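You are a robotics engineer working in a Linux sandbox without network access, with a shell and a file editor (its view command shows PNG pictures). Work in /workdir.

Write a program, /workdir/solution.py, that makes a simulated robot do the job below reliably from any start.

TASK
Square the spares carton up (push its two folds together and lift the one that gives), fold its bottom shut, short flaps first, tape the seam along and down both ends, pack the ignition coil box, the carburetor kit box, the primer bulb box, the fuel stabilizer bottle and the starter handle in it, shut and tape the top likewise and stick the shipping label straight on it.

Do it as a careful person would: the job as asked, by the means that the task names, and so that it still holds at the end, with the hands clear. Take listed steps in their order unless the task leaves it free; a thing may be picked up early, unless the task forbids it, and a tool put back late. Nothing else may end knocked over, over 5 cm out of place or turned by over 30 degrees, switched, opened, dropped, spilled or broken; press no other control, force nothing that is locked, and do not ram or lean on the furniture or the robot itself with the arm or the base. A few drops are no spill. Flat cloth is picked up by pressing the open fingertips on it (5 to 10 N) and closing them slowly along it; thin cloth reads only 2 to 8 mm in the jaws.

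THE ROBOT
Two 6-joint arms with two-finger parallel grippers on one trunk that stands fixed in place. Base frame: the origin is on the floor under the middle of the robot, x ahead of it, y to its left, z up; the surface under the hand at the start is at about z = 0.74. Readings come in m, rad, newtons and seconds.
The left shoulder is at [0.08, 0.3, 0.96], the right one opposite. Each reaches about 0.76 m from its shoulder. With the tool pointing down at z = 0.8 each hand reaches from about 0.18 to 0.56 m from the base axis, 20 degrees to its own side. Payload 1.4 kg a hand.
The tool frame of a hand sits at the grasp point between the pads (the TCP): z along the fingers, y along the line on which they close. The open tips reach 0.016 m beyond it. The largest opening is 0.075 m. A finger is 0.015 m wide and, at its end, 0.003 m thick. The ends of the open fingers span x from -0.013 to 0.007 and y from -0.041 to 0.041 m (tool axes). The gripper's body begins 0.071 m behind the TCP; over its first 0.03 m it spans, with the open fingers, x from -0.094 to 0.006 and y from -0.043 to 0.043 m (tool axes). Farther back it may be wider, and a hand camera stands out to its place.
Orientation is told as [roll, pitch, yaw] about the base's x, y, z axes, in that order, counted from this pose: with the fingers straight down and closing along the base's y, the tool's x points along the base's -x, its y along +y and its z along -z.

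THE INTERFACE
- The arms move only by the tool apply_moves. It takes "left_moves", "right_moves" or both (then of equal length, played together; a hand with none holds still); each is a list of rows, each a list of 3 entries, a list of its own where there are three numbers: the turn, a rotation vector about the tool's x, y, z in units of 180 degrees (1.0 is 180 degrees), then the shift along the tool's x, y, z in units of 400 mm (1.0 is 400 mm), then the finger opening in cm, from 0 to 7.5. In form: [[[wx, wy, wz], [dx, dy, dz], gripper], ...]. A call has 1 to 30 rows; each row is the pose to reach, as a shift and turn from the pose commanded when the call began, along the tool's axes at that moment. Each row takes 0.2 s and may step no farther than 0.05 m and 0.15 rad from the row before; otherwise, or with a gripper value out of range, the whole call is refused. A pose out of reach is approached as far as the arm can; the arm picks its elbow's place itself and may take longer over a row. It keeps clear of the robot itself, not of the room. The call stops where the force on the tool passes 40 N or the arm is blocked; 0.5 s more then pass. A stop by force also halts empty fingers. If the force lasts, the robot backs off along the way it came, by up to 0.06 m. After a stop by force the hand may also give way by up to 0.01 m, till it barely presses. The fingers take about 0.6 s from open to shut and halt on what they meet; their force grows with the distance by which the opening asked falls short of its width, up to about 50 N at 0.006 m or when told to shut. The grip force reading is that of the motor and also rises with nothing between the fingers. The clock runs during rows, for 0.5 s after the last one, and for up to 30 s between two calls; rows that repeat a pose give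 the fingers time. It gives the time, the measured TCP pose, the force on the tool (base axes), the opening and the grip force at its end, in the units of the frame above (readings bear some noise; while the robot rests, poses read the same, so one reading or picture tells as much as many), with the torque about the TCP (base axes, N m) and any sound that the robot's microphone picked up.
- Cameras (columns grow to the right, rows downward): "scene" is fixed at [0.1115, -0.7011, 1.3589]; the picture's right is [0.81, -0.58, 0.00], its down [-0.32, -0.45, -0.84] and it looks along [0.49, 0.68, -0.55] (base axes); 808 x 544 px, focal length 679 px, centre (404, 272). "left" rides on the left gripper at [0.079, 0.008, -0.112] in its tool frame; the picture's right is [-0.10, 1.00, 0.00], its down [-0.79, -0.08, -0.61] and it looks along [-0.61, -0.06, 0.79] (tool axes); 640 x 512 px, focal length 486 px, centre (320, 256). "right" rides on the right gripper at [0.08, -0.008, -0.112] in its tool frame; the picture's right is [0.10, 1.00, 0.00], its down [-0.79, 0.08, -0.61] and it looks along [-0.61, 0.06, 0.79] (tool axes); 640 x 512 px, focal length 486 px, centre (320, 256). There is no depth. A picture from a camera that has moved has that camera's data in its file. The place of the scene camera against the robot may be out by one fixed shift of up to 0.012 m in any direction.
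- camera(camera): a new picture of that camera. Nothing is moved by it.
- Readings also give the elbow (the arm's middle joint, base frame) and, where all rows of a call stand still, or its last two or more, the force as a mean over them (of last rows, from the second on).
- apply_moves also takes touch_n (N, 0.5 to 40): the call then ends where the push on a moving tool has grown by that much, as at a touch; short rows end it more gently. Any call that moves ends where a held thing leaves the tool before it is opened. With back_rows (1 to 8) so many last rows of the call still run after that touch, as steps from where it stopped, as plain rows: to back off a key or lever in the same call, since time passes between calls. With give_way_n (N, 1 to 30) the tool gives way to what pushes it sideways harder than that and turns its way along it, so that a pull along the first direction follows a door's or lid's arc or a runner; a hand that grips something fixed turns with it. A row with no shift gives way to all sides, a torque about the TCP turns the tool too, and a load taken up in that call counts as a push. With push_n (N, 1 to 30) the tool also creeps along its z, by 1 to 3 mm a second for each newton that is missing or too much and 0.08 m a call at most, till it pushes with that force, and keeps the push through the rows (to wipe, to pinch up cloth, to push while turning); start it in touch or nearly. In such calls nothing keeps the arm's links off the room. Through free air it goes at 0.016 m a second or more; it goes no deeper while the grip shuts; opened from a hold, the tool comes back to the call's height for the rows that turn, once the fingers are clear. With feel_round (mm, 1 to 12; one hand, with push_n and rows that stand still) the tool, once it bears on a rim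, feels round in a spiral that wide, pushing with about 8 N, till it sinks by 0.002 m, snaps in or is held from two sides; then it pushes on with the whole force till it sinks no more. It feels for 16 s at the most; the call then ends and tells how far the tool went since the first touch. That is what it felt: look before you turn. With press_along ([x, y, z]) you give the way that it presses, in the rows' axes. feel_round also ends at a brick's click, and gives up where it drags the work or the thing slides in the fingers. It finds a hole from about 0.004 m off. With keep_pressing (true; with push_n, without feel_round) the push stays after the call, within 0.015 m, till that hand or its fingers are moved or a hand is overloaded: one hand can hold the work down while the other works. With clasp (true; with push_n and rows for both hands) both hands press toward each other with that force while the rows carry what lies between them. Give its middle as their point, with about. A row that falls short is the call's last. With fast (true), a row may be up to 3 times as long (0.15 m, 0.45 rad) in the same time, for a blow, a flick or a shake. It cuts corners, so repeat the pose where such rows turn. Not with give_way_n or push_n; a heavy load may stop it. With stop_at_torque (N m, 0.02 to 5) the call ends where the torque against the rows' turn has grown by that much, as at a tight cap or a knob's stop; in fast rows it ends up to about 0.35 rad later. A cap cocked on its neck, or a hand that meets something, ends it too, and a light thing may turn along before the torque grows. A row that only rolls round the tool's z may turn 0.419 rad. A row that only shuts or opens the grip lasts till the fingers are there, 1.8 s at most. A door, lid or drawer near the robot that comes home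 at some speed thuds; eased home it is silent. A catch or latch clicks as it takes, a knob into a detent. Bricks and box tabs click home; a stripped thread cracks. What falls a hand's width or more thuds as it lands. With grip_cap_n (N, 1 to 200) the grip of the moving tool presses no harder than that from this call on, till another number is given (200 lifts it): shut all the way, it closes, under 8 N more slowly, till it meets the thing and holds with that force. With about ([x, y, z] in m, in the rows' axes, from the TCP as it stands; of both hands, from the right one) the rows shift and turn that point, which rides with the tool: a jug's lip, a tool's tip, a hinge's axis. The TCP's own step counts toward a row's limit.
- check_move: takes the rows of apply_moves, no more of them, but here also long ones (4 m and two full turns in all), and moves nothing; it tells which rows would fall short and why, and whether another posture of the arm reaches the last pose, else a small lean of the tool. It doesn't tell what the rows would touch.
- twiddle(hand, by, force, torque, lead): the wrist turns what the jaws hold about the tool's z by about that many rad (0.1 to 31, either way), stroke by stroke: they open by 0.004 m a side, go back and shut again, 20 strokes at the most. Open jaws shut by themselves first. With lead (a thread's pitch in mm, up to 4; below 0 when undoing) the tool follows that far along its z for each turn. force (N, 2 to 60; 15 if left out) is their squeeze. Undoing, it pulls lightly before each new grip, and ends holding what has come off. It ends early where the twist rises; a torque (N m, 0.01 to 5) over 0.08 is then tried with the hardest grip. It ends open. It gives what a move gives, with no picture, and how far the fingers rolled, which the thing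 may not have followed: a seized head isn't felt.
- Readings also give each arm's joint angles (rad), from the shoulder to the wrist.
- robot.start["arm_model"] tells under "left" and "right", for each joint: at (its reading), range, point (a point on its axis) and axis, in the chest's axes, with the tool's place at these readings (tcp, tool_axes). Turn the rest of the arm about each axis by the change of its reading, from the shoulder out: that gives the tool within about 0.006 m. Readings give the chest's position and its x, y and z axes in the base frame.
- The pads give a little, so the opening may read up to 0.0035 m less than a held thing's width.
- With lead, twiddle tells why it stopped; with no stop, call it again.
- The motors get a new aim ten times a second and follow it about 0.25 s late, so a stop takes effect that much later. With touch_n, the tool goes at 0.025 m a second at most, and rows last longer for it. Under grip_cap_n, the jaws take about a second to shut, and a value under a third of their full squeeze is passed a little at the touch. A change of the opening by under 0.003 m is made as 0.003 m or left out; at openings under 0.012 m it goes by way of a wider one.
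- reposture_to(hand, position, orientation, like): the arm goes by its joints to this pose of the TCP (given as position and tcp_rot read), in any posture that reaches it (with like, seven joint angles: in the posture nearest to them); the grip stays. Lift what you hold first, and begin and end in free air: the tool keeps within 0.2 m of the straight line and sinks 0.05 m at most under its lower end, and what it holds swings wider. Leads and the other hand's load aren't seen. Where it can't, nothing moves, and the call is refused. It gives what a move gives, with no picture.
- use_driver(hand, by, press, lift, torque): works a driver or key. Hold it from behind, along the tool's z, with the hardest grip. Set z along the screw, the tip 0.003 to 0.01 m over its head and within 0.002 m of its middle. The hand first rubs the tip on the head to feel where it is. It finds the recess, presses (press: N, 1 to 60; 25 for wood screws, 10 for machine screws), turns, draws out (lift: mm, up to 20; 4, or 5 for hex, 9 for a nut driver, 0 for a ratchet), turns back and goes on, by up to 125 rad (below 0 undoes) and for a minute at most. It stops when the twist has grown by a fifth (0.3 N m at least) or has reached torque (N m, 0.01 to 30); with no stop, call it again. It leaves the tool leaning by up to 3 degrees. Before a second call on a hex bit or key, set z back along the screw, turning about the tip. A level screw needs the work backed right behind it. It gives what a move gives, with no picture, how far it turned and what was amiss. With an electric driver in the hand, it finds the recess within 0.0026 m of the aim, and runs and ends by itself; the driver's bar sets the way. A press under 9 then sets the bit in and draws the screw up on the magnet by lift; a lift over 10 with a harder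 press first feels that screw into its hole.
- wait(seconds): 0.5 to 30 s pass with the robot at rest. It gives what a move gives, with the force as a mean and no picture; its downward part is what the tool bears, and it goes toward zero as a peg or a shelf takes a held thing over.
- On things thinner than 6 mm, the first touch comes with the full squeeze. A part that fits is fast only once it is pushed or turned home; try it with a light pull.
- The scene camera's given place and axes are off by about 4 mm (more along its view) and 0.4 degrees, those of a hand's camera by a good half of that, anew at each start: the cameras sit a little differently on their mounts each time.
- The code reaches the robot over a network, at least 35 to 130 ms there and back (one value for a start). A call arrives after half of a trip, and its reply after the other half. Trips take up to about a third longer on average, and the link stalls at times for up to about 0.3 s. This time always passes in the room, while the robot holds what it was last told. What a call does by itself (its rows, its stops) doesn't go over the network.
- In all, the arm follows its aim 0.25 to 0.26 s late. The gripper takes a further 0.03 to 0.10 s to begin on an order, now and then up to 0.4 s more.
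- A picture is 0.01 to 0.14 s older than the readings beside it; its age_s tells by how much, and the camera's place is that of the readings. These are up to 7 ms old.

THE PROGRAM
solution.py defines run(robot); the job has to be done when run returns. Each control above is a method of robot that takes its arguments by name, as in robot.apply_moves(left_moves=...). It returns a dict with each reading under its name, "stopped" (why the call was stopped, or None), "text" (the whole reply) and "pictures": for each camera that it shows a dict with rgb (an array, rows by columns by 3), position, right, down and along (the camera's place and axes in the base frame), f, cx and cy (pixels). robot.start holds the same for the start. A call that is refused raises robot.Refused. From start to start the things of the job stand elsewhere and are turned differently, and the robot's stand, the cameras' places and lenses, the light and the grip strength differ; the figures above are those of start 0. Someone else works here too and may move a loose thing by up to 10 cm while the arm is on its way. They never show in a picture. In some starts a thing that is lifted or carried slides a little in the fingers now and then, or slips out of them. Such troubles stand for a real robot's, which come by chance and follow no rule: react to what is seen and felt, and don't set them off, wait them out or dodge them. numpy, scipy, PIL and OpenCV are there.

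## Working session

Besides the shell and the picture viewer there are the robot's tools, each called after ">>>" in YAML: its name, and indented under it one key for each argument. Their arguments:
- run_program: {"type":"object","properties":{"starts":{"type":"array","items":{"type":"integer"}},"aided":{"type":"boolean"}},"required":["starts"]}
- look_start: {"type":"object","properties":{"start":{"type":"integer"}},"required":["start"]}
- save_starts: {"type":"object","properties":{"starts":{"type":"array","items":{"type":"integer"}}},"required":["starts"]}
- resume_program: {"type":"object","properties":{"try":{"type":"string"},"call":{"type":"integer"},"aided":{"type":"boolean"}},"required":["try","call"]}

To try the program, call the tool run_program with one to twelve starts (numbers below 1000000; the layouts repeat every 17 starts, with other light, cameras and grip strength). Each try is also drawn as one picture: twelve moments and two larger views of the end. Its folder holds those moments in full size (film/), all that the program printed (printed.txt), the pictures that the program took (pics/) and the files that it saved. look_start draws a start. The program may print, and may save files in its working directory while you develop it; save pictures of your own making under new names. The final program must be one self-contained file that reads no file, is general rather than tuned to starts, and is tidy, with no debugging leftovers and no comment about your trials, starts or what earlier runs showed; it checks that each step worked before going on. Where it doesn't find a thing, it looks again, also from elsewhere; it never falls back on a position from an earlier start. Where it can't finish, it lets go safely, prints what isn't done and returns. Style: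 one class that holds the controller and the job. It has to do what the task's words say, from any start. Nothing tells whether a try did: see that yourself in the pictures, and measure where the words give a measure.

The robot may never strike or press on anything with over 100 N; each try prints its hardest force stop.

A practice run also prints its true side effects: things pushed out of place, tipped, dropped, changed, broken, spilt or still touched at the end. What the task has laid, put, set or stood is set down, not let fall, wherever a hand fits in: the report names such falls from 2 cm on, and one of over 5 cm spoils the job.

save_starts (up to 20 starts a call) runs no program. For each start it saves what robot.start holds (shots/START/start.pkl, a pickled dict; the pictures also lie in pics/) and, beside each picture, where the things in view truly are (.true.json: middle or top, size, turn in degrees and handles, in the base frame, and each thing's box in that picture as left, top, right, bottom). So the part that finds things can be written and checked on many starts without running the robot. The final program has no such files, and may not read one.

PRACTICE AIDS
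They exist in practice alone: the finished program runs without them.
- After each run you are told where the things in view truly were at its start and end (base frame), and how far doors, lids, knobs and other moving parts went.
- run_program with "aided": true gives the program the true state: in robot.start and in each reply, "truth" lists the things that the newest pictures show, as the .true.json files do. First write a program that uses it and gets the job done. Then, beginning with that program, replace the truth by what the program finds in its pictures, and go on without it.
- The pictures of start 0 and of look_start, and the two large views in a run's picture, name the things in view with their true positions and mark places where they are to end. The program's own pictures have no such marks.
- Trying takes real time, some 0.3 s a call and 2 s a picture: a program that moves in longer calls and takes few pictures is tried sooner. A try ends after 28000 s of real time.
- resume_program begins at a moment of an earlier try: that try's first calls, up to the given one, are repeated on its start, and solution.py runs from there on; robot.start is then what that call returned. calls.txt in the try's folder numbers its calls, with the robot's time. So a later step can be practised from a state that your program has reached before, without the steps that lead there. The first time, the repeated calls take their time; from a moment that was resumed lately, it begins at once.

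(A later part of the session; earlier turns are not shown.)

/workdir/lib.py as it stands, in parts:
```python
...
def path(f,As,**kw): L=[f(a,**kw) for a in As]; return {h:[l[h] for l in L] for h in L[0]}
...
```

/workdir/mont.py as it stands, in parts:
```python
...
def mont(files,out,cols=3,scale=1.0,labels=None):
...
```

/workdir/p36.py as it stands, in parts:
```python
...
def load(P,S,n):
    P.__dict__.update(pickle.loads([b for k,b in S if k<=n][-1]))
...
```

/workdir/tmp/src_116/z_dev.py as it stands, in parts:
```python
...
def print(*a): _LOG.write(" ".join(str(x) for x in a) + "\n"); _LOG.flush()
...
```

>>> run_program:
  starts: [138,139,144,145,146,148,150,153,157,158,165,167]
  aided: false

```text
start 138: the program ran to its end; ended at 1375 s after 796 calls; force stops 0; side effects: none; picture: runs/116_start138/film.png
truly, at the start (base frame, m): spares carton middle [0.368, 0.031, 0.742], turned -119.0 degrees; ignition coil box middle [0.365, 0.322, 0.758], turned -30.0 degrees; spares carton inside top [0.332, 0.051, 0.818], turned -119.0 degrees; carburetor kit box middle [0.228, 0.222, 0.752], turned -22.0 degrees; primer bulb box middle [0.412, 0.462, 0.756], turned -153.0 degrees; fuel stabilizer bottle middle [0.477, 0.223, 0.753], turned -10.0 degrees; starter handle middle [0.542, 0.325, 0.75], turned 123.0 degrees; shipping label middle [0.432, -0.372, 0.815], turned -101.0 degrees; red tape gun middle [0.309, -0.423, 0.769], turned 90.0 degrees; label feeder middle [0.457, -0.377, 0.777], turned -101.0 degrees; spares carton left bottom flap middle [0.311, 0.097, 0.748], turned to 0.0 degrees (shut 90.0, open 0.0); spares carton front bottom flap middle [0.293, 0.073, 0.742], turned to 0.0 degrees (shut 90.0,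 open 0.0); spares carton left wall middle [0.383, 0.057, 0.748], turned to 2.0 degrees (shut 90.0, open 0.0); spares carton right top flap middle [0.352, -0.167, 0.744], turned to -0.0 degrees (shut 90.0, open 0.0); spares carton left top flap middle [0.455, 0.016, 0.748], turned to 0.0 degrees (shut 90.0, open 0.0); spares carton back top flap middle [0.37, -0.142, 0.751], turned to 0.0 degrees (shut 90.0, open 0.0)
truly, at the end (base frame, m): spares carton middle [0.467, -0.014, 0.79], turned -101.0 degrees; shipping label middle [0.367, 0.007, 0.84], turned -13.0 degrees; red tape gun middle [0.308, -0.42, 0.769], turned 90.0 degrees; label feeder middle [0.457, -0.377, 0.777], turned -101.0 degrees; spares carton right wall middle [0.37, -0.105, 0.79], turned to 88.5 degrees (shut 90.0, open 0.0)
truly, parts that move: spares carton left bottom flap turns from 90 (shut) to 0 (open) degrees: 0 at the start, 0 to 157 on the way, 89.7 at the end; spares carton front bottom flap turns from 90 (shut) to 0 (open) degrees: 0 at the start, 0 to 90.4 on the way, 90.3 at the end; spares carton left wall turns from 90 (shut) to 0 (open) degrees: 2 at the start, 2 to 135 on the way, 88.5 at the end; spares carton right top flap turns from 90 (shut) to 0 (open) degrees: -0 at the start, -82.8 to 141.2 on the way, 90 at the end; spares carton left top flap turns from 90 (shut) to 0 (open) degrees: 0 at the start, -76.1 to 142.1 on the way, 90 at the end; spares carton back top flap turns from 90 (shut) to 0 (open) degrees: 0 at the start, -1.5 to 90.3 on the way, 90.3 at the end; spares carton right wall turns from 90 (shut) to 0 (open) degrees: 2 at the start, 2 to 135 on the way, 88.5 at the end; spares carton back wall turns from 90 (shut) to 0 (open) degrees: 178 at the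 start, 45 to 178 on the way, 91.5 at the end

start 139: the program ran to its end; ended at 1443 s after 874 calls; force stops 0; side effects: none; picture: runs/116_start139/film.png
truly, at the start (base frame, m): spares carton middle [0.357, 0.123, 0.742], turned -76.0 degrees; ignition coil box middle [0.568, 0.298, 0.758], turned -24.0 degrees; spares carton inside top [0.316, 0.114, 0.818], turned -76.0 degrees; carburetor kit box middle [0.275, 0.443, 0.752], turned 23.0 degrees; primer bulb box middle [0.444, 0.494, 0.756], turned -74.0 degrees; fuel stabilizer bottle middle [0.398, 0.354, 0.753], turned -61.0 degrees; starter handle middle [0.289, 0.322, 0.75], turned -93.0 degrees; shipping label middle [0.549, -0.338, 0.815], turned -63.0 degrees; spares carton back bottom flap middle [0.308, -0.042, 0.751], turned to 0.0 degrees (shut 90.0, open 0.0); spares carton front bottom flap middle [0.273, 0.103, 0.742], turned to 0.0 degrees (shut 90.0, open 0.0); spares carton left bottom flap middle [0.27, 0.133, 0.748], turned to 0.0 degrees (shut 90.0, open 0.0); spares carton back wall middle [0.392, -0.022, 0.751], turned to 178.0 degrees (shut 90.0, open 0.0); spares carton left wall middle [0.35, 0.153, 0.748], turned to 2.0 degrees (shut 90.0, open 0.0); spares carton back top flap middle [0.476, -0.002, 0.751], turned to 0.0 degrees (shut 90.0, open 0.0); spares carton front top flap middle [0.441, 0.144, 0.742], turned to 0.0 degrees (shut 90.0, open 0.0); spares carton left top flap middle [0.43, 0.172, 0.748], turned to 0.0 degrees (shut 90.0, open 0.0)
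truly, at the end (base frame, m): spares carton middle [0.48, 0.036, 0.79], turned -37.0 degrees; carburetor kit box middle [0.487, -0.028, 0.759], turned -34.0 degrees; primer bulb box middle [0.459, 0.0, 0.788], turned -33.0 degrees; starter handle middle [0.418, -0.048, 0.793], turned -128.0 degrees; shipping label middle [0.549, -0.337, 0.815], turned -63.0 degrees; red tape gun middle [0.404, -0.352, 0.769], turned 90.0 degrees; label feeder middle [0.573, -0.326, 0.777], turned -63.0 degrees
truly, parts that move: spares carton back bottom flap turns from 90 (shut) to 0 (open) degrees: 0 at the start, 0 to 90.5 on the way, 90.1 at the end; spares carton front bottom flap turns from 90 (shut) to 0 (open) degrees: 0 at the start, 0 to 90.6 on the way, 90.1 at the end; spares carton left bottom flap turns from 90 (shut) to 0 (open) degrees: 0 at the start, 0 to 157.7 on the way, 89.8 at the end; spares carton back wall turns from 90 (shut) to 0 (open) degrees: 178 at the start, 45 to 178 on the way, 91 at the end; spares carton left wall turns from 90 (shut) to 0 (open) degrees: 2 at the start, 2 to 135 on the way, 89 at the end; spares carton back top flap turns from 90 (shut) to 0 (open) degrees: 0 at the start, -1.4 to 90.3 on the way, 52 at the end; spares carton front top flap turns from 90 (shut) to 0 (open) degrees: 0 at the start, 0 to 90.3 on the way, 52.8 at the end; spares carton left top flap turns from 90 (shut) to 0 (open) degrees: 0 at the start, -80.6 to 142 on the way, 87.9 at the end
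Trouble: the primer bulb box wasn't gripped as it should be
Trouble: the tape gun has slipped out of the right hand
Trouble: the tape gun wasn't gripped as it should be
Trouble: the tape gun wasn't gripped as it should be
Trouble: the tape gun wasn't gripped as it should be
Trouble: the tape gun wasn't gripped as it should be
Trouble: the tape gun wasn't gripped as it should be
Trouble: the tape gun wasn't gripped as it should be
Trouble: the tape gun wasn't where it had been
Not done: taping the top, labelling the carton, making sure of the label

start 144: the program ran to its end; ended at 1508 s after 869 calls; force stops 0; side effects: none; picture: runs/116_start144/film.png
truly, at the start (base frame, m): spares carton middle [0.469, -0.048, 0.742], turned -111.0 degrees; ignition coil box middle [0.662, 0.144, 0.758], turned 93.0 degrees; spares carton inside top [0.43, -0.033, 0.818], turned -111.0 degrees; carburetor kit box middle [0.544, 0.235, 0.752], turned 86.0 degrees; primer bulb box middle [0.408, 0.41, 0.756], turned -54.0 degrees; fuel stabilizer bottle middle [0.487, 0.134, 0.753], turned 164.0 degrees; starter handle middle [0.415, 0.257, 0.75], turned -48.0 degrees; shipping label middle [0.525, -0.432, 0.815], turned -67.0 degrees; red tape gun middle [0.386, -0.465, 0.769], turned 88.0 degrees; spares carton left bottom flap middle [0.403, 0.01, 0.748], turned to 0.0 degrees (shut 90.0, open 0.0); spares carton front bottom flap middle [0.388, -0.017, 0.742], turned to 0.0 degrees (shut 90.0, open 0.0); spares carton left wall middle [0.48, -0.02, 0.748], turned to 2.0 degrees (shut 90.0, open 0.0); label feeder middle [0.549, -0.422, 0.777], turned -67.0 degrees; spares carton left top flap middle [0.557, -0.049, 0.748], turned to 0.0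 degrees (shut 90.0, open 0.0); spares carton right wall middle [0.405, -0.216, 0.744], turned to 2.0 degrees (shut 90.0, open 0.0); spares carton right bottom flap middle [0.328, -0.187, 0.744], turned to -0.0 degrees (shut 90.0, open 0.0)
truly, at the end (base frame, m): spares carton middle [0.467, -0.022, 0.79], turned -101.0 degrees; shipping label middle [0.372, 0.003, 0.84], turned -13.0 degrees; red tape gun middle [0.39, -0.467, 0.769], turned 86.0 degrees; label feeder middle [0.549, -0.422, 0.777], turned -67.0 degrees; spares carton right wall middle [0.372, -0.113, 0.79], turned to 89.7 degrees (shut 90.0, open 0.0); spares carton right top flap middle [0.379, -0.076, 0.834], turned to 90.0 degrees (shut 90.0, open 0.0)
truly, parts that move: spares carton left bottom flap turns from 90 (shut) to 0 (open) degrees: 0 at the start, 0 to 157.5 on the way, 89.7 at the end; spares carton front bottom flap turns from 90 (shut) to 0 (open) degrees: 0 at the start, 0 to 90.7 on the way, 90 at the end; spares carton left wall turns from 90 (shut) to 0 (open) degrees: 2 at the start, 2 to 135 on the way, 89.7 at the end; spares carton left top flap turns from 90 (shut) to 0 (open) degrees: 0 at the start, -82.4 to 142 on the way, 90 at the end; spares carton right wall turns from 90 (shut) to 0 (open) degrees: 2 at the start, 2 to 135 on the way, 89.7 at the end; spares carton right bottom flap turns from 90 (shut) to 0 (open) degrees: -0 at the start, -0 to 155.2 on the way, 89.7 at the end; spares carton back wall turns from 90 (shut) to 0 (open) degrees: 178 at the start, 45 to 178 on the way, 90.3 at the end; spares carton right top flap turns from 90 (shut) to 0 (open) degrees: -0 at the start, -76.4 to 144.8 on the way, 90 at the end

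start 145: the program ran to its end; ended at 1327 s after 744 calls; force stops 0; side effects: none; picture: runs/116_start145/film.png
truly, at the start (base frame, m): ignition coil box middle [0.692, 0.197, 0.758], turned -58.0 degrees; spares carton inside top [0.457, 0.127, 0.818], turned -120.0 degrees; carburetor kit box middle [0.557, 0.508, 0.752], turned 56.0 degrees; primer bulb box middle [0.731, 0.374, 0.756], turned -136.0 degrees; fuel stabilizer bottle middle [0.702, 0.518, 0.753], turned 102.0 degrees; starter handle middle [0.551, 0.4, 0.75], turned -60.0 degrees; shipping label middle [0.657, -0.282, 0.815], turned -77.0 degrees; spares carton back bottom flap middle [0.344, 0.019, 0.751], turned to 0.0 degrees (shut 90.0, open 0.0); spares carton right bottom flap middle [0.332, -0.009, 0.744], turned to -0.0 degrees (shut 90.0, open 0.0); spares carton right wall middle [0.403, -0.05, 0.744], turned to 2.0 degrees (shut 90.0, open 0.0); spares carton back wall middle [0.418, -0.024, 0.751], turned to 178.0 degrees (shut 90.0, open 0.0); spares carton right top flap middle [0.474, -0.091, 0.744], turned to -0.0 degrees (shut 90.0, open 0.0); spares carton back top flap middle [0.493, -0.067, 0.751], turned to 0.0 degrees (shut 90.0, open 0.0); spares carton front bottom flap middle [0.419, 0.149, 0.742], turned to 0.0 degrees (shut 90.0, open 0.0); spares carton left bottom flap middle [0.437, 0.173, 0.748], turned to 0.0 degrees (shut 90.0, open 0.0); spares carton left wall middle [0.509, 0.132, 0.748], turned to 2.0 degrees (shut 90.0, open 0.0)
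truly, at the end (base frame, m): spares carton middle [0.464, -0.01, 0.79], turned -99.0 degrees; shipping label middle [0.36, 0.013, 0.84], turned -10.0 degrees; red tape gun middle [0.499, -0.381, 0.769], turned 91.0 degrees; spares carton right wall middle [0.371, -0.101, 0.79], turned to 91.1 degrees (shut 90.0, open 0.0)
truly, parts that move: spares carton back bottom flap turns from 90 (shut) to 0 (open) degrees: 0 at the start, 0 to 90.5 on the way, 90 at the end; spares carton right bottom flap turns from 90 (shut) to 0 (open) degrees: -0 at the start, -0 to 149.3 on the way, 89.7 at the end; spares carton right wall turns from 90 (shut) to 0 (open) degrees: 2 at the start, 2 to 135 on the way, 91.1 at the end; spares carton back wall turns from 90 (shut) to 0 (open) degrees: 178 at the start, 45 to 178 on the way, 88.9 at the end; spares carton right top flap turns from 90 (shut) to 0 (open) degrees: -0 at the start, -77.1 to 144.9 on the way, 90 at the end; spares carton back top flap turns from 90 (shut) to 0 (open) degrees: 0 at the start, 0 to 90.3 on the way, 90.3 at the end; spares carton front bottom flap turns from 90 (shut) to 0 (open) degrees: 0 at the start, 0 to 90.4 on the way, 90 at the end; spares carton left bottom flap turns from 90 (shut) to 0 (open) degrees: 0 at the start, 0 to 156 on the way, 89.7 at the end

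start 146: the program ran to its end; ended at 1415 s after 805 calls; force stops 0; side effects: none; picture: runs/116_start146/film.png
truly, at the start (base frame, m): spares carton middle [0.324, 0.02, 0.742], turned -77.0 degrees; ignition coil box middle [0.505, 0.271, 0.758], turned -173.0 degrees; spares carton inside top [0.283, 0.01, 0.818], turned -77.0 degrees; carburetor kit box middle [0.61, 0.449, 0.752], turned 174.0 degrees; primer bulb box middle [0.407, 0.209, 0.756], turned -81.0 degrees; fuel stabilizer bottle middle [0.523, 0.159, 0.753], turned -35.0 degrees; starter handle middle [0.384, 0.3, 0.75], turned -178.0 degrees; shipping label middle [0.56, -0.419, 0.815], turned -53.0 degrees; spares carton front bottom flap middle [0.24, 0.0, 0.742], turned to 0.0 degrees (shut 90.0, open 0.0); spares carton left bottom flap middle [0.237, 0.031, 0.748], turned to 0.0 degrees (shut 90.0, open 0.0); spares carton left wall middle [0.317, 0.049, 0.748], turned to 2.0 degrees (shut 90.0, open 0.0); spares carton back bottom flap middle [0.273, -0.146, 0.751], turned to 0.0 degrees (shut 90.0, open 0.0); spares carton back wall middle [0.357, -0.126, 0.751], turned to 178.0 degrees (shut 90.0, open 0.0); spares carton right bottom flap middle [0.284, -0.174, 0.744], turned to -0.0 degrees (shut 90.0, open 0.0); spares carton right wall middle [0.364, -0.156, 0.744], turned to 2.0 degrees (shut 90.0, open 0.0); spares carton left top flap middle [0.397, 0.067, 0.748], turned to 0.0 degrees (shut 90.0, open 0.0)
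truly, at the end (base frame, m): spares carton middle [0.474, -0.009, 0.79], turned -100.0 degrees; shipping label middle [0.378, 0.008, 0.84], turned -11.0 degrees; red tape gun middle [0.352, -0.407, 0.769], turned 90.0 degrees; label feeder middle [0.581, -0.403, 0.777], turned -53.0 degrees; spares carton right wall middle [0.379, -0.101, 0.79], turned to 89.2 degrees (shut 90.0, open 0.0)
truly, parts that move: spares carton front bottom flap turns from 90 (shut) to 0 (open) degrees: 0 at the start, 0 to 90.4 on the way, 90.1 at the end; spares carton left bottom flap turns from 90 (shut) to 0 (open) degrees: 0 at the start, 0 to 151.4 on the way, 89.7 at the end; spares carton left wall turns from 90 (shut) to 0 (open) degrees: 2 at the start, 2 to 135 on the way, 89.2 at the end; spares carton back bottom flap turns from 90 (shut) to 0 (open) degrees: 0 at the start, 0 to 90.4 on the way, 90.1 at the end; spares carton back wall turns from 90 (shut) to 0 (open) degrees: 178 at the start, 45 to 178 on the way, 90.8 at the end; spares carton right bottom flap turns from 90 (shut) to 0 (open) degrees: -0 at the start, -0.1 to 148.2 on the way, 89.7 at the end; spares carton right wall turns from 90 (shut) to 0 (open) degrees: 2 at the start, 2 to 135 on the way, 89.2 at the end; spares carton left top flap turns from 90 (shut) to 0 (open) degrees: 0 at the start, -82.1 to 142.1 on the way, 90 at the end
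Trouble: the fuel stabilizer bottle wasn't where it had been
Trouble: stopped in row 15 (left hand): the arm was blocked; the commanded pose is now the measured one

start 148: the program ran to its end; ended at 1422 s after 779 calls; force stops 0; side effects: none; picture: runs/116_start148/film.png
truly, at the start (base frame, m): spares carton middle [0.388, 0.091, 0.742], turned -83.0 degrees; ignition coil box middle [0.239, 0.435, 0.758], turned -26.0 degrees; spares carton inside top [0.346, 0.087, 0.818], turned -83.0 degrees; carburetor kit box middle [0.579, 0.285, 0.752], turned -11.0 degrees; primer bulb box middle [0.475, 0.264, 0.756], turned 150.0 degrees; fuel stabilizer bottle middle [0.408, 0.419, 0.753], turned 40.0 degrees; starter handle middle [0.286, 0.279, 0.75], turned -57.0 degrees; shipping label middle [0.423, -0.383, 0.815], turned -61.0 degrees; spares carton back bottom flap middle [0.319, -0.067, 0.751], turned to 0.0 degrees (shut 90.0, open 0.0); spares carton right bottom flap middle [0.326, -0.097, 0.744], turned to -0.0 degrees (shut 90.0, open 0.0); spares carton front bottom flap middle [0.302, 0.082, 0.742], turned to 0.0 degrees (shut 90.0, open 0.0); spares carton back wall middle [0.405, -0.057, 0.751], turned to 178.0 degrees (shut 90.0, open 0.0); spares carton left bottom flap middle [0.303, 0.112, 0.748], turned to 0.0 degrees (shut 90.0, open 0.0); spares carton right wall middle [0.408, -0.088, 0.744], turned to 2.0 degrees (shut 90.0, open 0.0); spares carton left wall middle [0.384, 0.121, 0.748], turned to 2.0 degrees (shut 90.0, open 0.0); spares carton back top flap middle [0.491, -0.048, 0.751], turned to 0.0 degrees (shut 90.0, open 0.0)
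truly, at the end (base frame, m): spares carton middle [0.464, -0.014, 0.79], turned -101.0 degrees; shipping label middle [0.358, 0.0, 0.84], turned -11.0 degrees; red tape gun middle [0.248, -0.333, 0.769], turned 92.0 degrees; label feeder middle [0.446, -0.371, 0.777], turned -61.0 degrees; spares carton right wall middle [0.368, -0.106, 0.79], turned to 88.0 degrees (shut 90.0, open 0.0)
truly, parts that move: spares carton back bottom flap turns from 90 (shut) to 0 (open) degrees: 0 at the start, 0 to 90.4 on the way, 90 at the end; spares carton right bottom flap turns from 90 (shut) to 0 (open) degrees: -0 at the start, -0 to 151.7 on the way, 89.7 at the end; spares carton front bottom flap turns from 90 (shut) to 0 (open) degrees: 0 at the start, 0 to 90.4 on the way, 90 at the end; spares carton back wall turns from 90 (shut) to 0 (open) degrees: 178 at the start, 45 to 178 on the way, 92 at the end; spares carton left bottom flap turns from 90 (shut) to 0 (open) degrees: 0 at the start, 0 to 152.7 on the way, 89.7 at the end; spares carton right wall turns from 90 (shut) to 0 (open) degrees: 2 at the start, 2 to 135 on the way, 88 at the end; spares carton left wall turns from 90 (shut) to 0 (open) degrees: 2 at the start, 2 to 135 on the way, 88 at the end; spares carton back top flap turns from 90 (shut) to 0 (open) degrees: 0 at the start, -0.3 to 90.3 on the way, 90.3 at the end

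start 150: the program ran to its end; ended at 1600 s after 916 calls; force stops 0; side effects: none; picture: runs/116_start150/film.png
truly, at the start (base frame, m): spares carton middle [0.348, 0.061, 0.742], turned -63.0 degrees; ignition coil box middle [0.609, 0.107, 0.758], turned 85.0 degrees; spares carton inside top [0.31, 0.042, 0.818], turned -63.0 degrees; carburetor kit box middle [0.344, 0.293, 0.752], turned 163.0 degrees; primer bulb box middle [0.666, 0.382, 0.756], turned 68.0 degrees; fuel stabilizer bottle middle [0.376, 0.403, 0.753], turned 108.0 degrees; starter handle middle [0.453, 0.293, 0.75], turned 99.0 degrees; shipping label middle [0.657, -0.356, 0.815], turned -82.0 degrees; spares carton front bottom flap middle [0.271, 0.022, 0.742], turned to 0.0 degrees (shut 90.0, open 0.0); spares carton left bottom flap middle [0.261, 0.051, 0.748], turned to 0.0 degrees (shut 90.0, open 0.0); spares carton back bottom flap middle [0.338, -0.112, 0.751], turned to 0.0 degrees (shut 90.0, open 0.0); spares carton left wall middle [0.334, 0.088, 0.748], turned to 2.0 degrees (shut 90.0, open 0.0); spares carton back wall middle [0.415, -0.073, 0.751], turned to 178.0 degrees (shut 90.0, open 0.0); spares carton left top flap middle [0.408, 0.125, 0.748], turned to 0.0 degrees (shut 90.0, open 0.0); spares carton front top flap middle [0.425, 0.1, 0.742], turned to 0.0 degrees (shut 90.0, open 0.0); spares carton back top flap middle [0.492, -0.034, 0.751], turned to 0.0 degrees (shut 90.0, open 0.0)
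truly, at the end (base frame, m): spares carton middle [0.47, -0.017, 0.79], turned -102.0 degrees; shipping label middle [0.368, 0.009, 0.84], turned -14.0 degrees; red tape gun middle [0.379, -0.404, 0.769], turned 86.0 degrees; spares carton right wall middle [0.373, -0.109, 0.79], turned to 87.9 degrees (shut 90.0, open 0.0)
truly, parts that move: spares carton front bottom flap turns from 90 (shut) to 0 (open) degrees: 0 at the start, -0.5 to 90.3 on the way, 90 at the end; spares carton left bottom flap turns from 90 (shut) to 0 (open) degrees: 0 at the start, 0 to 149.7 on the way, 89.7 at the end; spares carton back bottom flap turns from 90 (shut) to 0 (open) degrees: 0 at the start, -0.1 to 90.4 on the way, 90 at the end; spares carton left wall turns from 90 (shut) to 0 (open) degrees: 2 at the start, 2 to 135 on the way, 87.9 at the end; spares carton back wall turns from 90 (shut) to 0 (open) degrees: 178 at the start, 45 to 178 on the way, 92.1 at the end; spares carton left top flap turns from 90 (shut) to 0 (open) degrees: 0 at the start, -78.9 to 142.1 on the way, 90 at the end; spares carton front top flap turns from 90 (shut) to 0 (open) degrees: 0 at the start, 0 to 90.3 on the way, 90.2 at the end; spares carton back top flap turns from 90 (shut) to 0 (open) degrees: 0 at the start, -1.7 to 90.3 on the way, 90.3 at the end
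Trouble: the short flaps didn't go down
Trouble: stopped in row 17 (left hand): the arm was blocked (hand on something outside); the commanded pose is now the measured one
Trouble: the long flaps didn't go down

start 153: the program ran to its end; ended at 1663 s after 975 calls; force stops 0; side effects: none; picture: runs/116_start153/film.png
truly, at the start (base frame, m): spares carton middle [0.35, 0.035, 0.742], turned 2.0 degrees; ignition coil box middle [0.581, 0.357, 0.758], turned 4.0 degrees; spares carton inside top [0.352, -0.007, 0.818], turned 2.0 degrees; carburetor kit box middle [0.346, 0.229, 0.752], turned 122.0 degrees; primer bulb box middle [0.476, 0.297, 0.756], turned -134.0 degrees; fuel stabilizer bottle middle [0.307, 0.458, 0.753], turned 176.0 degrees; starter handle middle [0.248, 0.343, 0.75], turned -90.0 degrees; shipping label middle [0.534, -0.339, 0.815], turned -63.0 degrees; spares carton left bottom flap middle [0.323, -0.048, 0.748], turned to 0.0 degrees (shut 90.0, open 0.0); spares carton left wall middle [0.32, 0.034, 0.748], turned to 2.0 degrees (shut 90.0, open 0.0); spares carton front bottom flap middle [0.353, -0.051, 0.742], turned to 0.0 degrees (shut 90.0, open 0.0); spares carton left top flap middle [0.317, 0.117, 0.748], turned to 0.0 degrees (shut 90.0, open 0.0); spares carton front top flap middle [0.347, 0.122, 0.742], turned to 0.0 degrees (shut 90.0, open 0.0); red tape gun middle [0.359, -0.298, 0.769], turned 86.0 degrees; spares carton back bottom flap middle [0.503, -0.045, 0.751], turned to 0.0 degrees (shut 90.0, open 0.0); spares carton back wall middle [0.5, 0.041, 0.751], turned to 178.0 degrees (shut 90.0, open 0.0)
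truly, at the end (base frame, m): spares carton middle [0.478, 0.007, 0.79], turned -103.0 degrees; shipping label middle [0.376, 0.027, 0.84], turned -14.0 degrees; red tape gun middle [0.357, -0.297, 0.769], turned 85.0 degrees; label feeder middle [0.557, -0.328, 0.777], turned -63.0 degrees; spares carton left wall middle [0.426, 0.126, 0.79], turned to 88.1 degrees (shut 90.0, open 0.0); spares carton left top flap middle [0.419, 0.088, 0.834], turned to 89.9 degrees (shut 90.0, open 0.0)
truly, parts that move: spares carton left bottom flap turns from 90 (shut) to 0 (open) degrees: 0 at the start, 0 to 149.4 on the way, 89.7 at the end; spares carton left wall turns from 90 (shut) to 0 (open) degrees: 2 at the start, 2 to 135 on the way, 88.1 at the end; spares carton front bottom flap turns from 90 (shut) to 0 (open) degrees: 0 at the start, -3 to 90.3 on the way, 90 at the end; spares carton left top flap turns from 90 (shut) to 0 (open) degrees: 0 at the start, -71 to 142.1 on the way, 89.9 at the end; spares carton front top flap turns from 90 (shut) to 0 (open) degrees: 0 at the start, -0.3 to 90.3 on the way, 90.2 at the end; spares carton back bottom flap turns from 90 (shut) to 0 (open) degrees: 0 at the start, -3.8 to 90.3 on the way, 90 at the end; spares carton back wall turns from 90 (shut) to 0 (open) degrees: 178 at the start, 45 to 178 on the way, 91.9 at the end; spares carton back top flap turns from 90 (shut) to 0 (open) degrees: 0 at the start, 0 to 90.3 on the way, 90.2 at the end
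Trouble: the short flaps didn't go down
Trouble: the short flaps didn't go down
Trouble: the carburetor kit box wasn't gripped as it should be

start 157: the program ran to its end; ended at 1682 s after 1027 calls; force stops 0; side effects: none; picture: runs/116_start157/film.png
truly, at the start (base frame, m): spares carton middle [0.443, -0.014, 0.742], turned -71.0 degrees; ignition coil box middle [0.669, 0.243, 0.758], turned 135.0 degrees; spares carton inside top [0.403, -0.028, 0.818], turned -71.0 degrees; carburetor kit box middle [0.671, 0.404, 0.752], turned -152.0 degrees; primer bulb box middle [0.454, 0.275, 0.756], turned -168.0 degrees; fuel stabilizer bottle middle [0.295, 0.397, 0.753], turned -147.0 degrees; starter handle middle [0.269, 0.21, 0.75], turned 7.0 degrees; shipping label middle [0.495, -0.359, 0.815], turned -100.0 degrees; spares carton front bottom flap middle [0.361, -0.042, 0.742], turned to 0.0 degrees (shut 90.0, open 0.0); spares carton left bottom flap middle [0.355, -0.013, 0.748], turned to 0.0 degrees (shut 90.0, open 0.0); spares carton back bottom flap middle [0.409, -0.184, 0.751], turned to 0.0 degrees (shut 90.0, open 0.0); spares carton left wall middle [0.433, 0.014, 0.748], turned to 2.0 degrees (shut 90.0, open 0.0); spares carton back wall middle [0.491, -0.156, 0.751], turned to 178.0 degrees (shut 90.0, open 0.0); spares carton left top flap middle [0.511, 0.041, 0.748], turned to 0.0 degrees (shut 90.0, open 0.0); spares carton front top flap middle [0.524, 0.014, 0.742], turned to 0.0 degrees (shut 90.0, open 0.0); spares carton back top flap middle [0.573, -0.128, 0.751], turned to 0.0 degrees (shut 90.0, open 0.0)
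truly, at the end (base frame, m): spares carton middle [0.453, -0.044, 0.79], turned -119.0 degrees; shipping label middle [0.508, -0.364, 0.815], turned -117.0 degrees; red tape gun middle [0.286, -0.384, 0.769], turned 91.0 degrees; label feeder middle [0.521, -0.363, 0.777], turned -100.0 degrees; spares carton right wall middle [0.335, -0.1, 0.79], turned to 90.2 degrees (shut 90.0, open 0.0); spares carton right top flap middle [0.353, -0.067, 0.834], turned to 90.0 degrees (shut 90.0, open 0.0)
truly, parts that move: spares carton front bottom flap turns from 90 (shut) to 0 (open) degrees: 0 at the start, -1.3 to 90.6 on the way, 90.3 at the end; spares carton left bottom flap turns from 90 (shut) to 0 (open) degrees: 0 at the start, 0 to 155.8 on the way, 89.7 at the end; spares carton back bottom flap turns from 90 (shut) to 0 (open) degrees: 0 at the start, -0.8 to 90.6 on the way, 90 at the end; spares carton left wall turns from 90 (shut) to 0 (open) degrees: 2 at the start, 2 to 134.8 on the way, 90.2 at the end; spares carton back wall turns from 90 (shut) to 0 (open) degrees: 178 at the start, 45.2 to 178 on the way, 89.8 at the end; spares carton left top flap turns from 90 (shut) to 0 (open) degrees: 0 at the start, -84.4 to 142 on the way, 90 at the end; spares carton front top flap turns from 90 (shut) to 0 (open) degrees: 0 at the start, 0 to 90.3 on the way, 90.3 at the end; spares carton back top flap turns from 90 (shut) to 0 (open) degrees: 0 at the start, 0 to 90.3 on the way, 90.3 at the end
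Trouble: the carton has been moved
Trouble: the carburetor kit box has slipped out of the left hand
Trouble: the primer bulb box wasn't gripped as it should be
Trouble: the starter handle has slipped out of the left hand
Trouble: the label isn't between the fingers
Trouble: the label isn't between the fingers
Trouble: the label isn't between the fingers
Trouble: the label isn't between the fingers
Trouble: the label isn't between the fingers
Trouble: the label isn't between the fingers
Trouble: the label isn't between the fingers
Not done: labelling the carton, making sure of the label

start 158: the program ran to its end; ended at 1397 s after 821 calls; force stops 0; side effects: none; picture: runs/116_start158/film.png
truly, at the start (base frame, m): spares carton middle [0.417, 0.001, 0.742], turned -97.0 degrees; ignition coil box middle [0.59, 0.006, 0.758], turned 93.0 degrees; spares carton inside top [0.375, 0.007, 0.818], turned -97.0 degrees; carburetor kit box middle [0.467, 0.41, 0.752], turned 36.0 degrees; primer bulb box middle [0.552, 0.189, 0.756], turned -59.0 degrees; fuel stabilizer bottle middle [0.445, 0.216, 0.753], turned -170.0 degrees; starter handle middle [0.311, 0.275, 0.75], turned 52.0 degrees; shipping label middle [0.534, -0.302, 0.815], turned -93.0 degrees; spares carton back bottom flap middle [0.312, -0.136, 0.751], turned to 0.0 degrees (shut 90.0, open 0.0); spares carton right bottom flap middle [0.312, -0.166, 0.744], turned to -0.0 degrees (shut 90.0, open 0.0); spares carton back wall middle [0.398, -0.147, 0.751], turned to 178.0 degrees (shut 90.0, open 0.0); spares carton right wall middle [0.394, -0.177, 0.744], turned to 2.0 degrees (shut 90.0, open 0.0); spares carton front bottom flap middle [0.332, 0.013, 0.742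], turned to 0.0 degrees (shut 90.0, open 0.0); spares carton left bottom flap middle [0.339, 0.042, 0.748], turned to 0.0 degrees (shut 90.0, open 0.0); spares carton back top flap middle [0.484, -0.158, 0.751], turned to 0.0 degrees (shut 90.0, open 0.0); spares carton left wall middle [0.421, 0.031, 0.748], turned to 2.0 degrees (shut 90.0, open 0.0)
truly, at the end (base frame, m): spares carton middle [0.475, -0.011, 0.79], turned -100.0 degrees; shipping label middle [0.368, 0.006, 0.84], turned -10.0 degrees; red tape gun middle [0.351, -0.398, 0.769], turned 78.0 degrees; label feeder middle [0.56, -0.303, 0.777], turned -93.0 degrees; spares carton right wall middle [0.38, -0.104, 0.79], turned to 88.4 degrees (shut 90.0, open 0.0)
truly, parts that move: spares carton back bottom flap turns from 90 (shut) to 0 (open) degrees: 0 at the start, 0 to 90.5 on the way, 90.1 at the end; spares carton right bottom flap turns from 90 (shut) to 0 (open) degrees: -0 at the start, -0 to 155.8 on the way, 89.7 at the end; spares carton back wall turns from 90 (shut) to 0 (open) degrees: 178 at the start, 45 to 178 on the way, 91.6 at the end; spares carton right wall turns from 90 (shut) to 0 (open) degrees: 2 at the start, 2 to 135 on the way, 88.4 at the end; spares carton front bottom flap turns from 90 (shut) to 0 (open) degrees: 0 at the start, 0 to 90.4 on the way, 90.1 at the end; spares carton left bottom flap turns from 90 (shut) to 0 (open) degrees: 0 at the start, 0 to 149.8 on the way, 89.7 at the end; spares carton back top flap turns from 90 (shut) to 0 (open) degrees: 0 at the start, -1.1 to 90.3 on the way, 90.3 at the end; spares carton left wall turns from 90 (shut) to 0 (open) degrees: 2 at the start, 2 to 135 on the way, 88.4 at the end
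Trouble: stopped in row 15 (left hand): the arm was blocked (hand on something outside); the commanded pose is now the measured one

start 165: the program ran to its end; ended at 1465 s after 802 calls; force stops 0; side effects: none; picture: runs/116_start165/film.png
truly, at the start (base frame, m): spares carton middle [0.388, 0.091, 0.742], turned -83.0 degrees; spares carton inside top [0.346, 0.087, 0.818], turned -83.0 degrees; carburetor kit box middle [0.579, 0.285, 0.752], turned -11.0 degrees; primer bulb box middle [0.475, 0.264, 0.756], turned 150.0 degrees; fuel stabilizer bottle middle [0.408, 0.419, 0.753], turned 40.0 degrees; starter handle middle [0.286, 0.279, 0.75], turned -57.0 degrees; shipping label middle [0.423, -0.383, 0.815], turned -61.0 degrees; spares carton back bottom flap middle [0.319, -0.067, 0.751], turned to 0.0 degrees (shut 90.0, open 0.0); spares carton right bottom flap middle [0.326, -0.097, 0.744], turned to -0.0 degrees (shut 90.0, open 0.0); spares carton front bottom flap middle [0.302, 0.082, 0.742], turned to 0.0 degrees (shut 90.0, open 0.0); spares carton left bottom flap middle [0.303, 0.112, 0.748], turned to 0.0 degrees (shut 90.0, open 0.0); spares carton back wall middle [0.405, -0.057, 0.751], turned to 178.0 degrees (shut 90.0, open 0.0); spares carton right wall middle [0.408, -0.088, 0.744], turned to 2.0 degrees (shut 90.0, open 0.0); spares carton left wall middle [0.384, 0.121, 0.748], turned to 2.0 degrees (shut 90.0, open 0.0); spares carton back top flap middle [0.491, -0.048, 0.751], turned to 0.0 degrees (shut 90.0, open 0.0); spares carton right top flap middle [0.49, -0.078, 0.744], turned to -0.0 degrees (shut 90.0, open 0.0)
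truly, at the end (base frame, m): spares carton middle [0.468, -0.014, 0.79], turned -101.0 degrees; shipping label middle [0.375, 0.004, 0.84], turned -11.0 degrees; red tape gun middle [0.252, -0.337, 0.769], turned 92.0 degrees; label feeder middle [0.446, -0.371, 0.777], turned -61.0 degrees; spares carton right wall middle [0.371, -0.106, 0.79], turned to 88.0 degrees (shut 90.0, open 0.0)
truly, parts that move: spares carton back bottom flap turns from 90 (shut) to 0 (open) degrees: 0 at the start, 0 to 90.5 on the way, 90 at the end; spares carton right bottom flap turns from 90 (shut) to 0 (open) degrees: -0 at the start, -0 to 153 on the way, 89.7 at the end; spares carton front bottom flap turns from 90 (shut) to 0 (open) degrees: 0 at the start, 0 to 90.5 on the way, 90.1 at the end; spares carton left bottom flap turns from 90 (shut) to 0 (open) degrees: 0 at the start, 0 to 155.7 on the way, 89.7 at the end; spares carton back wall turns from 90 (shut) to 0 (open) degrees: 178 at the start, 45 to 178 on the way, 92 at the end; spares carton right wall turns from 90 (shut) to 0 (open) degrees: 2 at the start, 2 to 135 on the way, 88 at the end; spares carton left wall turns from 90 (shut) to 0 (open) degrees: 2 at the start, 2 to 135 on the way, 88 at the end; spares carton back top flap turns from 90 (shut) to 0 (open) degrees: 0 at the start, -1 to 90.3 on the way, 90.3 at the end
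Trouble: the tape gun has slipped out of the right hand

start 167: the program ran to its end; ended at 1460 s after 862 calls; force stops 0; side effects: none; picture: runs/116_start167/film.png
truly, at the start (base frame, m): spares carton middle [0.348, 0.061, 0.742], turned -63.0 degrees; ignition coil box middle [0.609, 0.106, 0.758], turned 85.0 degrees; spares carton inside top [0.31, 0.042, 0.818], turned -63.0 degrees; carburetor kit box middle [0.344, 0.292, 0.752], turned 163.0 degrees; primer bulb box middle [0.666, 0.382, 0.756], turned 68.0 degrees; fuel stabilizer bottle middle [0.376, 0.402, 0.753], turned 108.0 degrees; starter handle middle [0.453, 0.293, 0.75], turned 99.0 degrees; shipping label middle [0.657, -0.357, 0.815], turned -82.0 degrees; spares carton back bottom flap middle [0.338, -0.112, 0.751], turned to 0.0 degrees (shut 90.0, open 0.0); spares carton front bottom flap middle [0.271, 0.022, 0.742], turned to 0.0 degrees (shut 90.0, open 0.0); spares carton left bottom flap middle [0.261, 0.051, 0.748], turned to 0.0 degrees (shut 90.0, open 0.0); spares carton right bottom flap middle [0.355, -0.137, 0.744], turned to -0.0 degrees (shut 90.0, open 0.0); spares carton back wall middle [0.415, -0.073, 0.751], turned to 178.0 degrees (shut 90.0, open 0.0); spares carton left wall middle [0.334, 0.088, 0.748], turned to 2.0 degrees (shut 90.0, open 0.0); spares carton right wall middle [0.429, -0.1, 0.744], turned to 2.0 degrees (shut 90.0, open 0.0); spares carton back top flap middle [0.492, -0.034, 0.751], turned to 0.0 degrees (shut 90.0, open 0.0)
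truly, at the end (base frame, m): spares carton middle [0.466, -0.011, 0.79], turned -100.0 degrees; shipping label middle [0.365, 0.008, 0.84], turned -12.0 degrees; red tape gun middle [0.381, -0.409, 0.769], turned 87.0 degrees; spares carton right wall middle [0.371, -0.105, 0.79], turned to 87.9 degrees (shut 90.0, open 0.0)
truly, parts that move: spares carton back bottom flap turns from 90 (shut) to 0 (open) degrees: 0 at the start, 0 to 90.5 on the way, 90 at the end; spares carton front bottom flap turns from 90 (shut) to 0 (open) degrees: 0 at the start, 0 to 90.4 on the way, 90.2 at the end; spares carton left bottom flap turns from 90 (shut) to 0 (open) degrees: 0 at the start, 0 to 154.4 on the way, 89.8 at the end; spares carton right bottom flap turns from 90 (shut) to 0 (open) degrees: -0 at the start, -0 to 156.4 on the way, 89.7 at the end; spares carton back wall turns from 90 (shut) to 0 (open) degrees: 178 at the start, 45 to 178 on the way, 92.1 at the end; spares carton left wall turns from 90 (shut) to 0 (open) degrees: 2 at the start, 2 to 135 on the way, 87.9 at the end; spares carton right wall turns from 90 (shut) to 0 (open) degrees: 2 at the start, 2 to 135 on the way, 87.9 at the end; spares carton back top flap turns from 90 (shut) to 0 (open) degrees: 0 at the start, -1.5 to 90.3 on the way, 90.3 at the end
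```

```bash
cd /workdir
python3 - <<'E'
import glob,cv2,os,json
from mont import mont
n=lambda f:int(os.path.basename(f).split('_')[0])
def sheet(d,cam,k,out,zmax=9):
    fs=sorted(glob.glob(d+f'/pics/*{cam}.png'),key=n)
    fs=[f for f in fs if json.load(open(f[:-3]+'json'))['position'][2]<zmax][-k:]
    mont([cv2.imread(f)[:440] for f in fs],out,6,0.42,[os.path.basename(f)[:-4] for f in fs])
sheet('runs/116_start139','right',24,'v/a.png')
sheet('runs/116_start157','right',36,'v/b.png')
print('ok')
E
grep -n "isn't between" -B14 -A4 src/d_move.py; grep -n "def jaw_width" -A8 src/*.py
```

```text
ok
90-    def held_thing(self, h, grasp=None):
91-        (p, R), (place, axes) = self.pose(h), grasp or self.hand[h].grasp
92-        return make_thing(p - R @ axes.T @ place, R @ axes.T)
93-
94-    def check_holds(self):
95-        """Notes what has left a hand as lying on the table below it."""
96-        for h, hand in self.hand.items():
97-            if hand.load in WARES and self.reading[h + "_width"] < jaw_width(hand.load, hand.grasp) - 0.012:
98-                name, thing = hand.load, self.held_thing(h)
99-                self.things[name], self.astray = lying(name, thing.origin, levelled(thing)), (name, h)
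100-                self.hold(h)
101-                raise RuntimeError(f"the {name} has slipped out of the {h} hand")
102-            if hand.load == "label" and self.reading[h + "_grasp_force"] < 1.12 * self.empty_grip:
103-                self.hold(h)
104:                raise RuntimeError("the label isn't between the fingers")
105-
106-    # ------------------------------------------------------------ moving
107-
108-    def play(self, rows, strict=False, **options):
src/b_things.py:224:def jaw_width(name, grasp):
src/b_things.py-225-    """How wide a thing is between the jaws."""
src/b_things.py-226-    return SPARES[name].size[2] if abs(grasp[1][2, 1]) > 0.5 else WARES[name].width
src/b_things.py-227-
src/b_things.py-228-
src/b_things.py-229-def seam(carton, toward=150):
src/b_things.py-230-    """The middle of the carton's upper face, and the direction along it."""
src/b_things.py-231-    along = level(heading(carton.axes[:, 0]))
src/b_things.py-232-    return carton.origin + (HEIGHT + CARD) / 2 * UP, along * np.sign(along @ level(toward))
```

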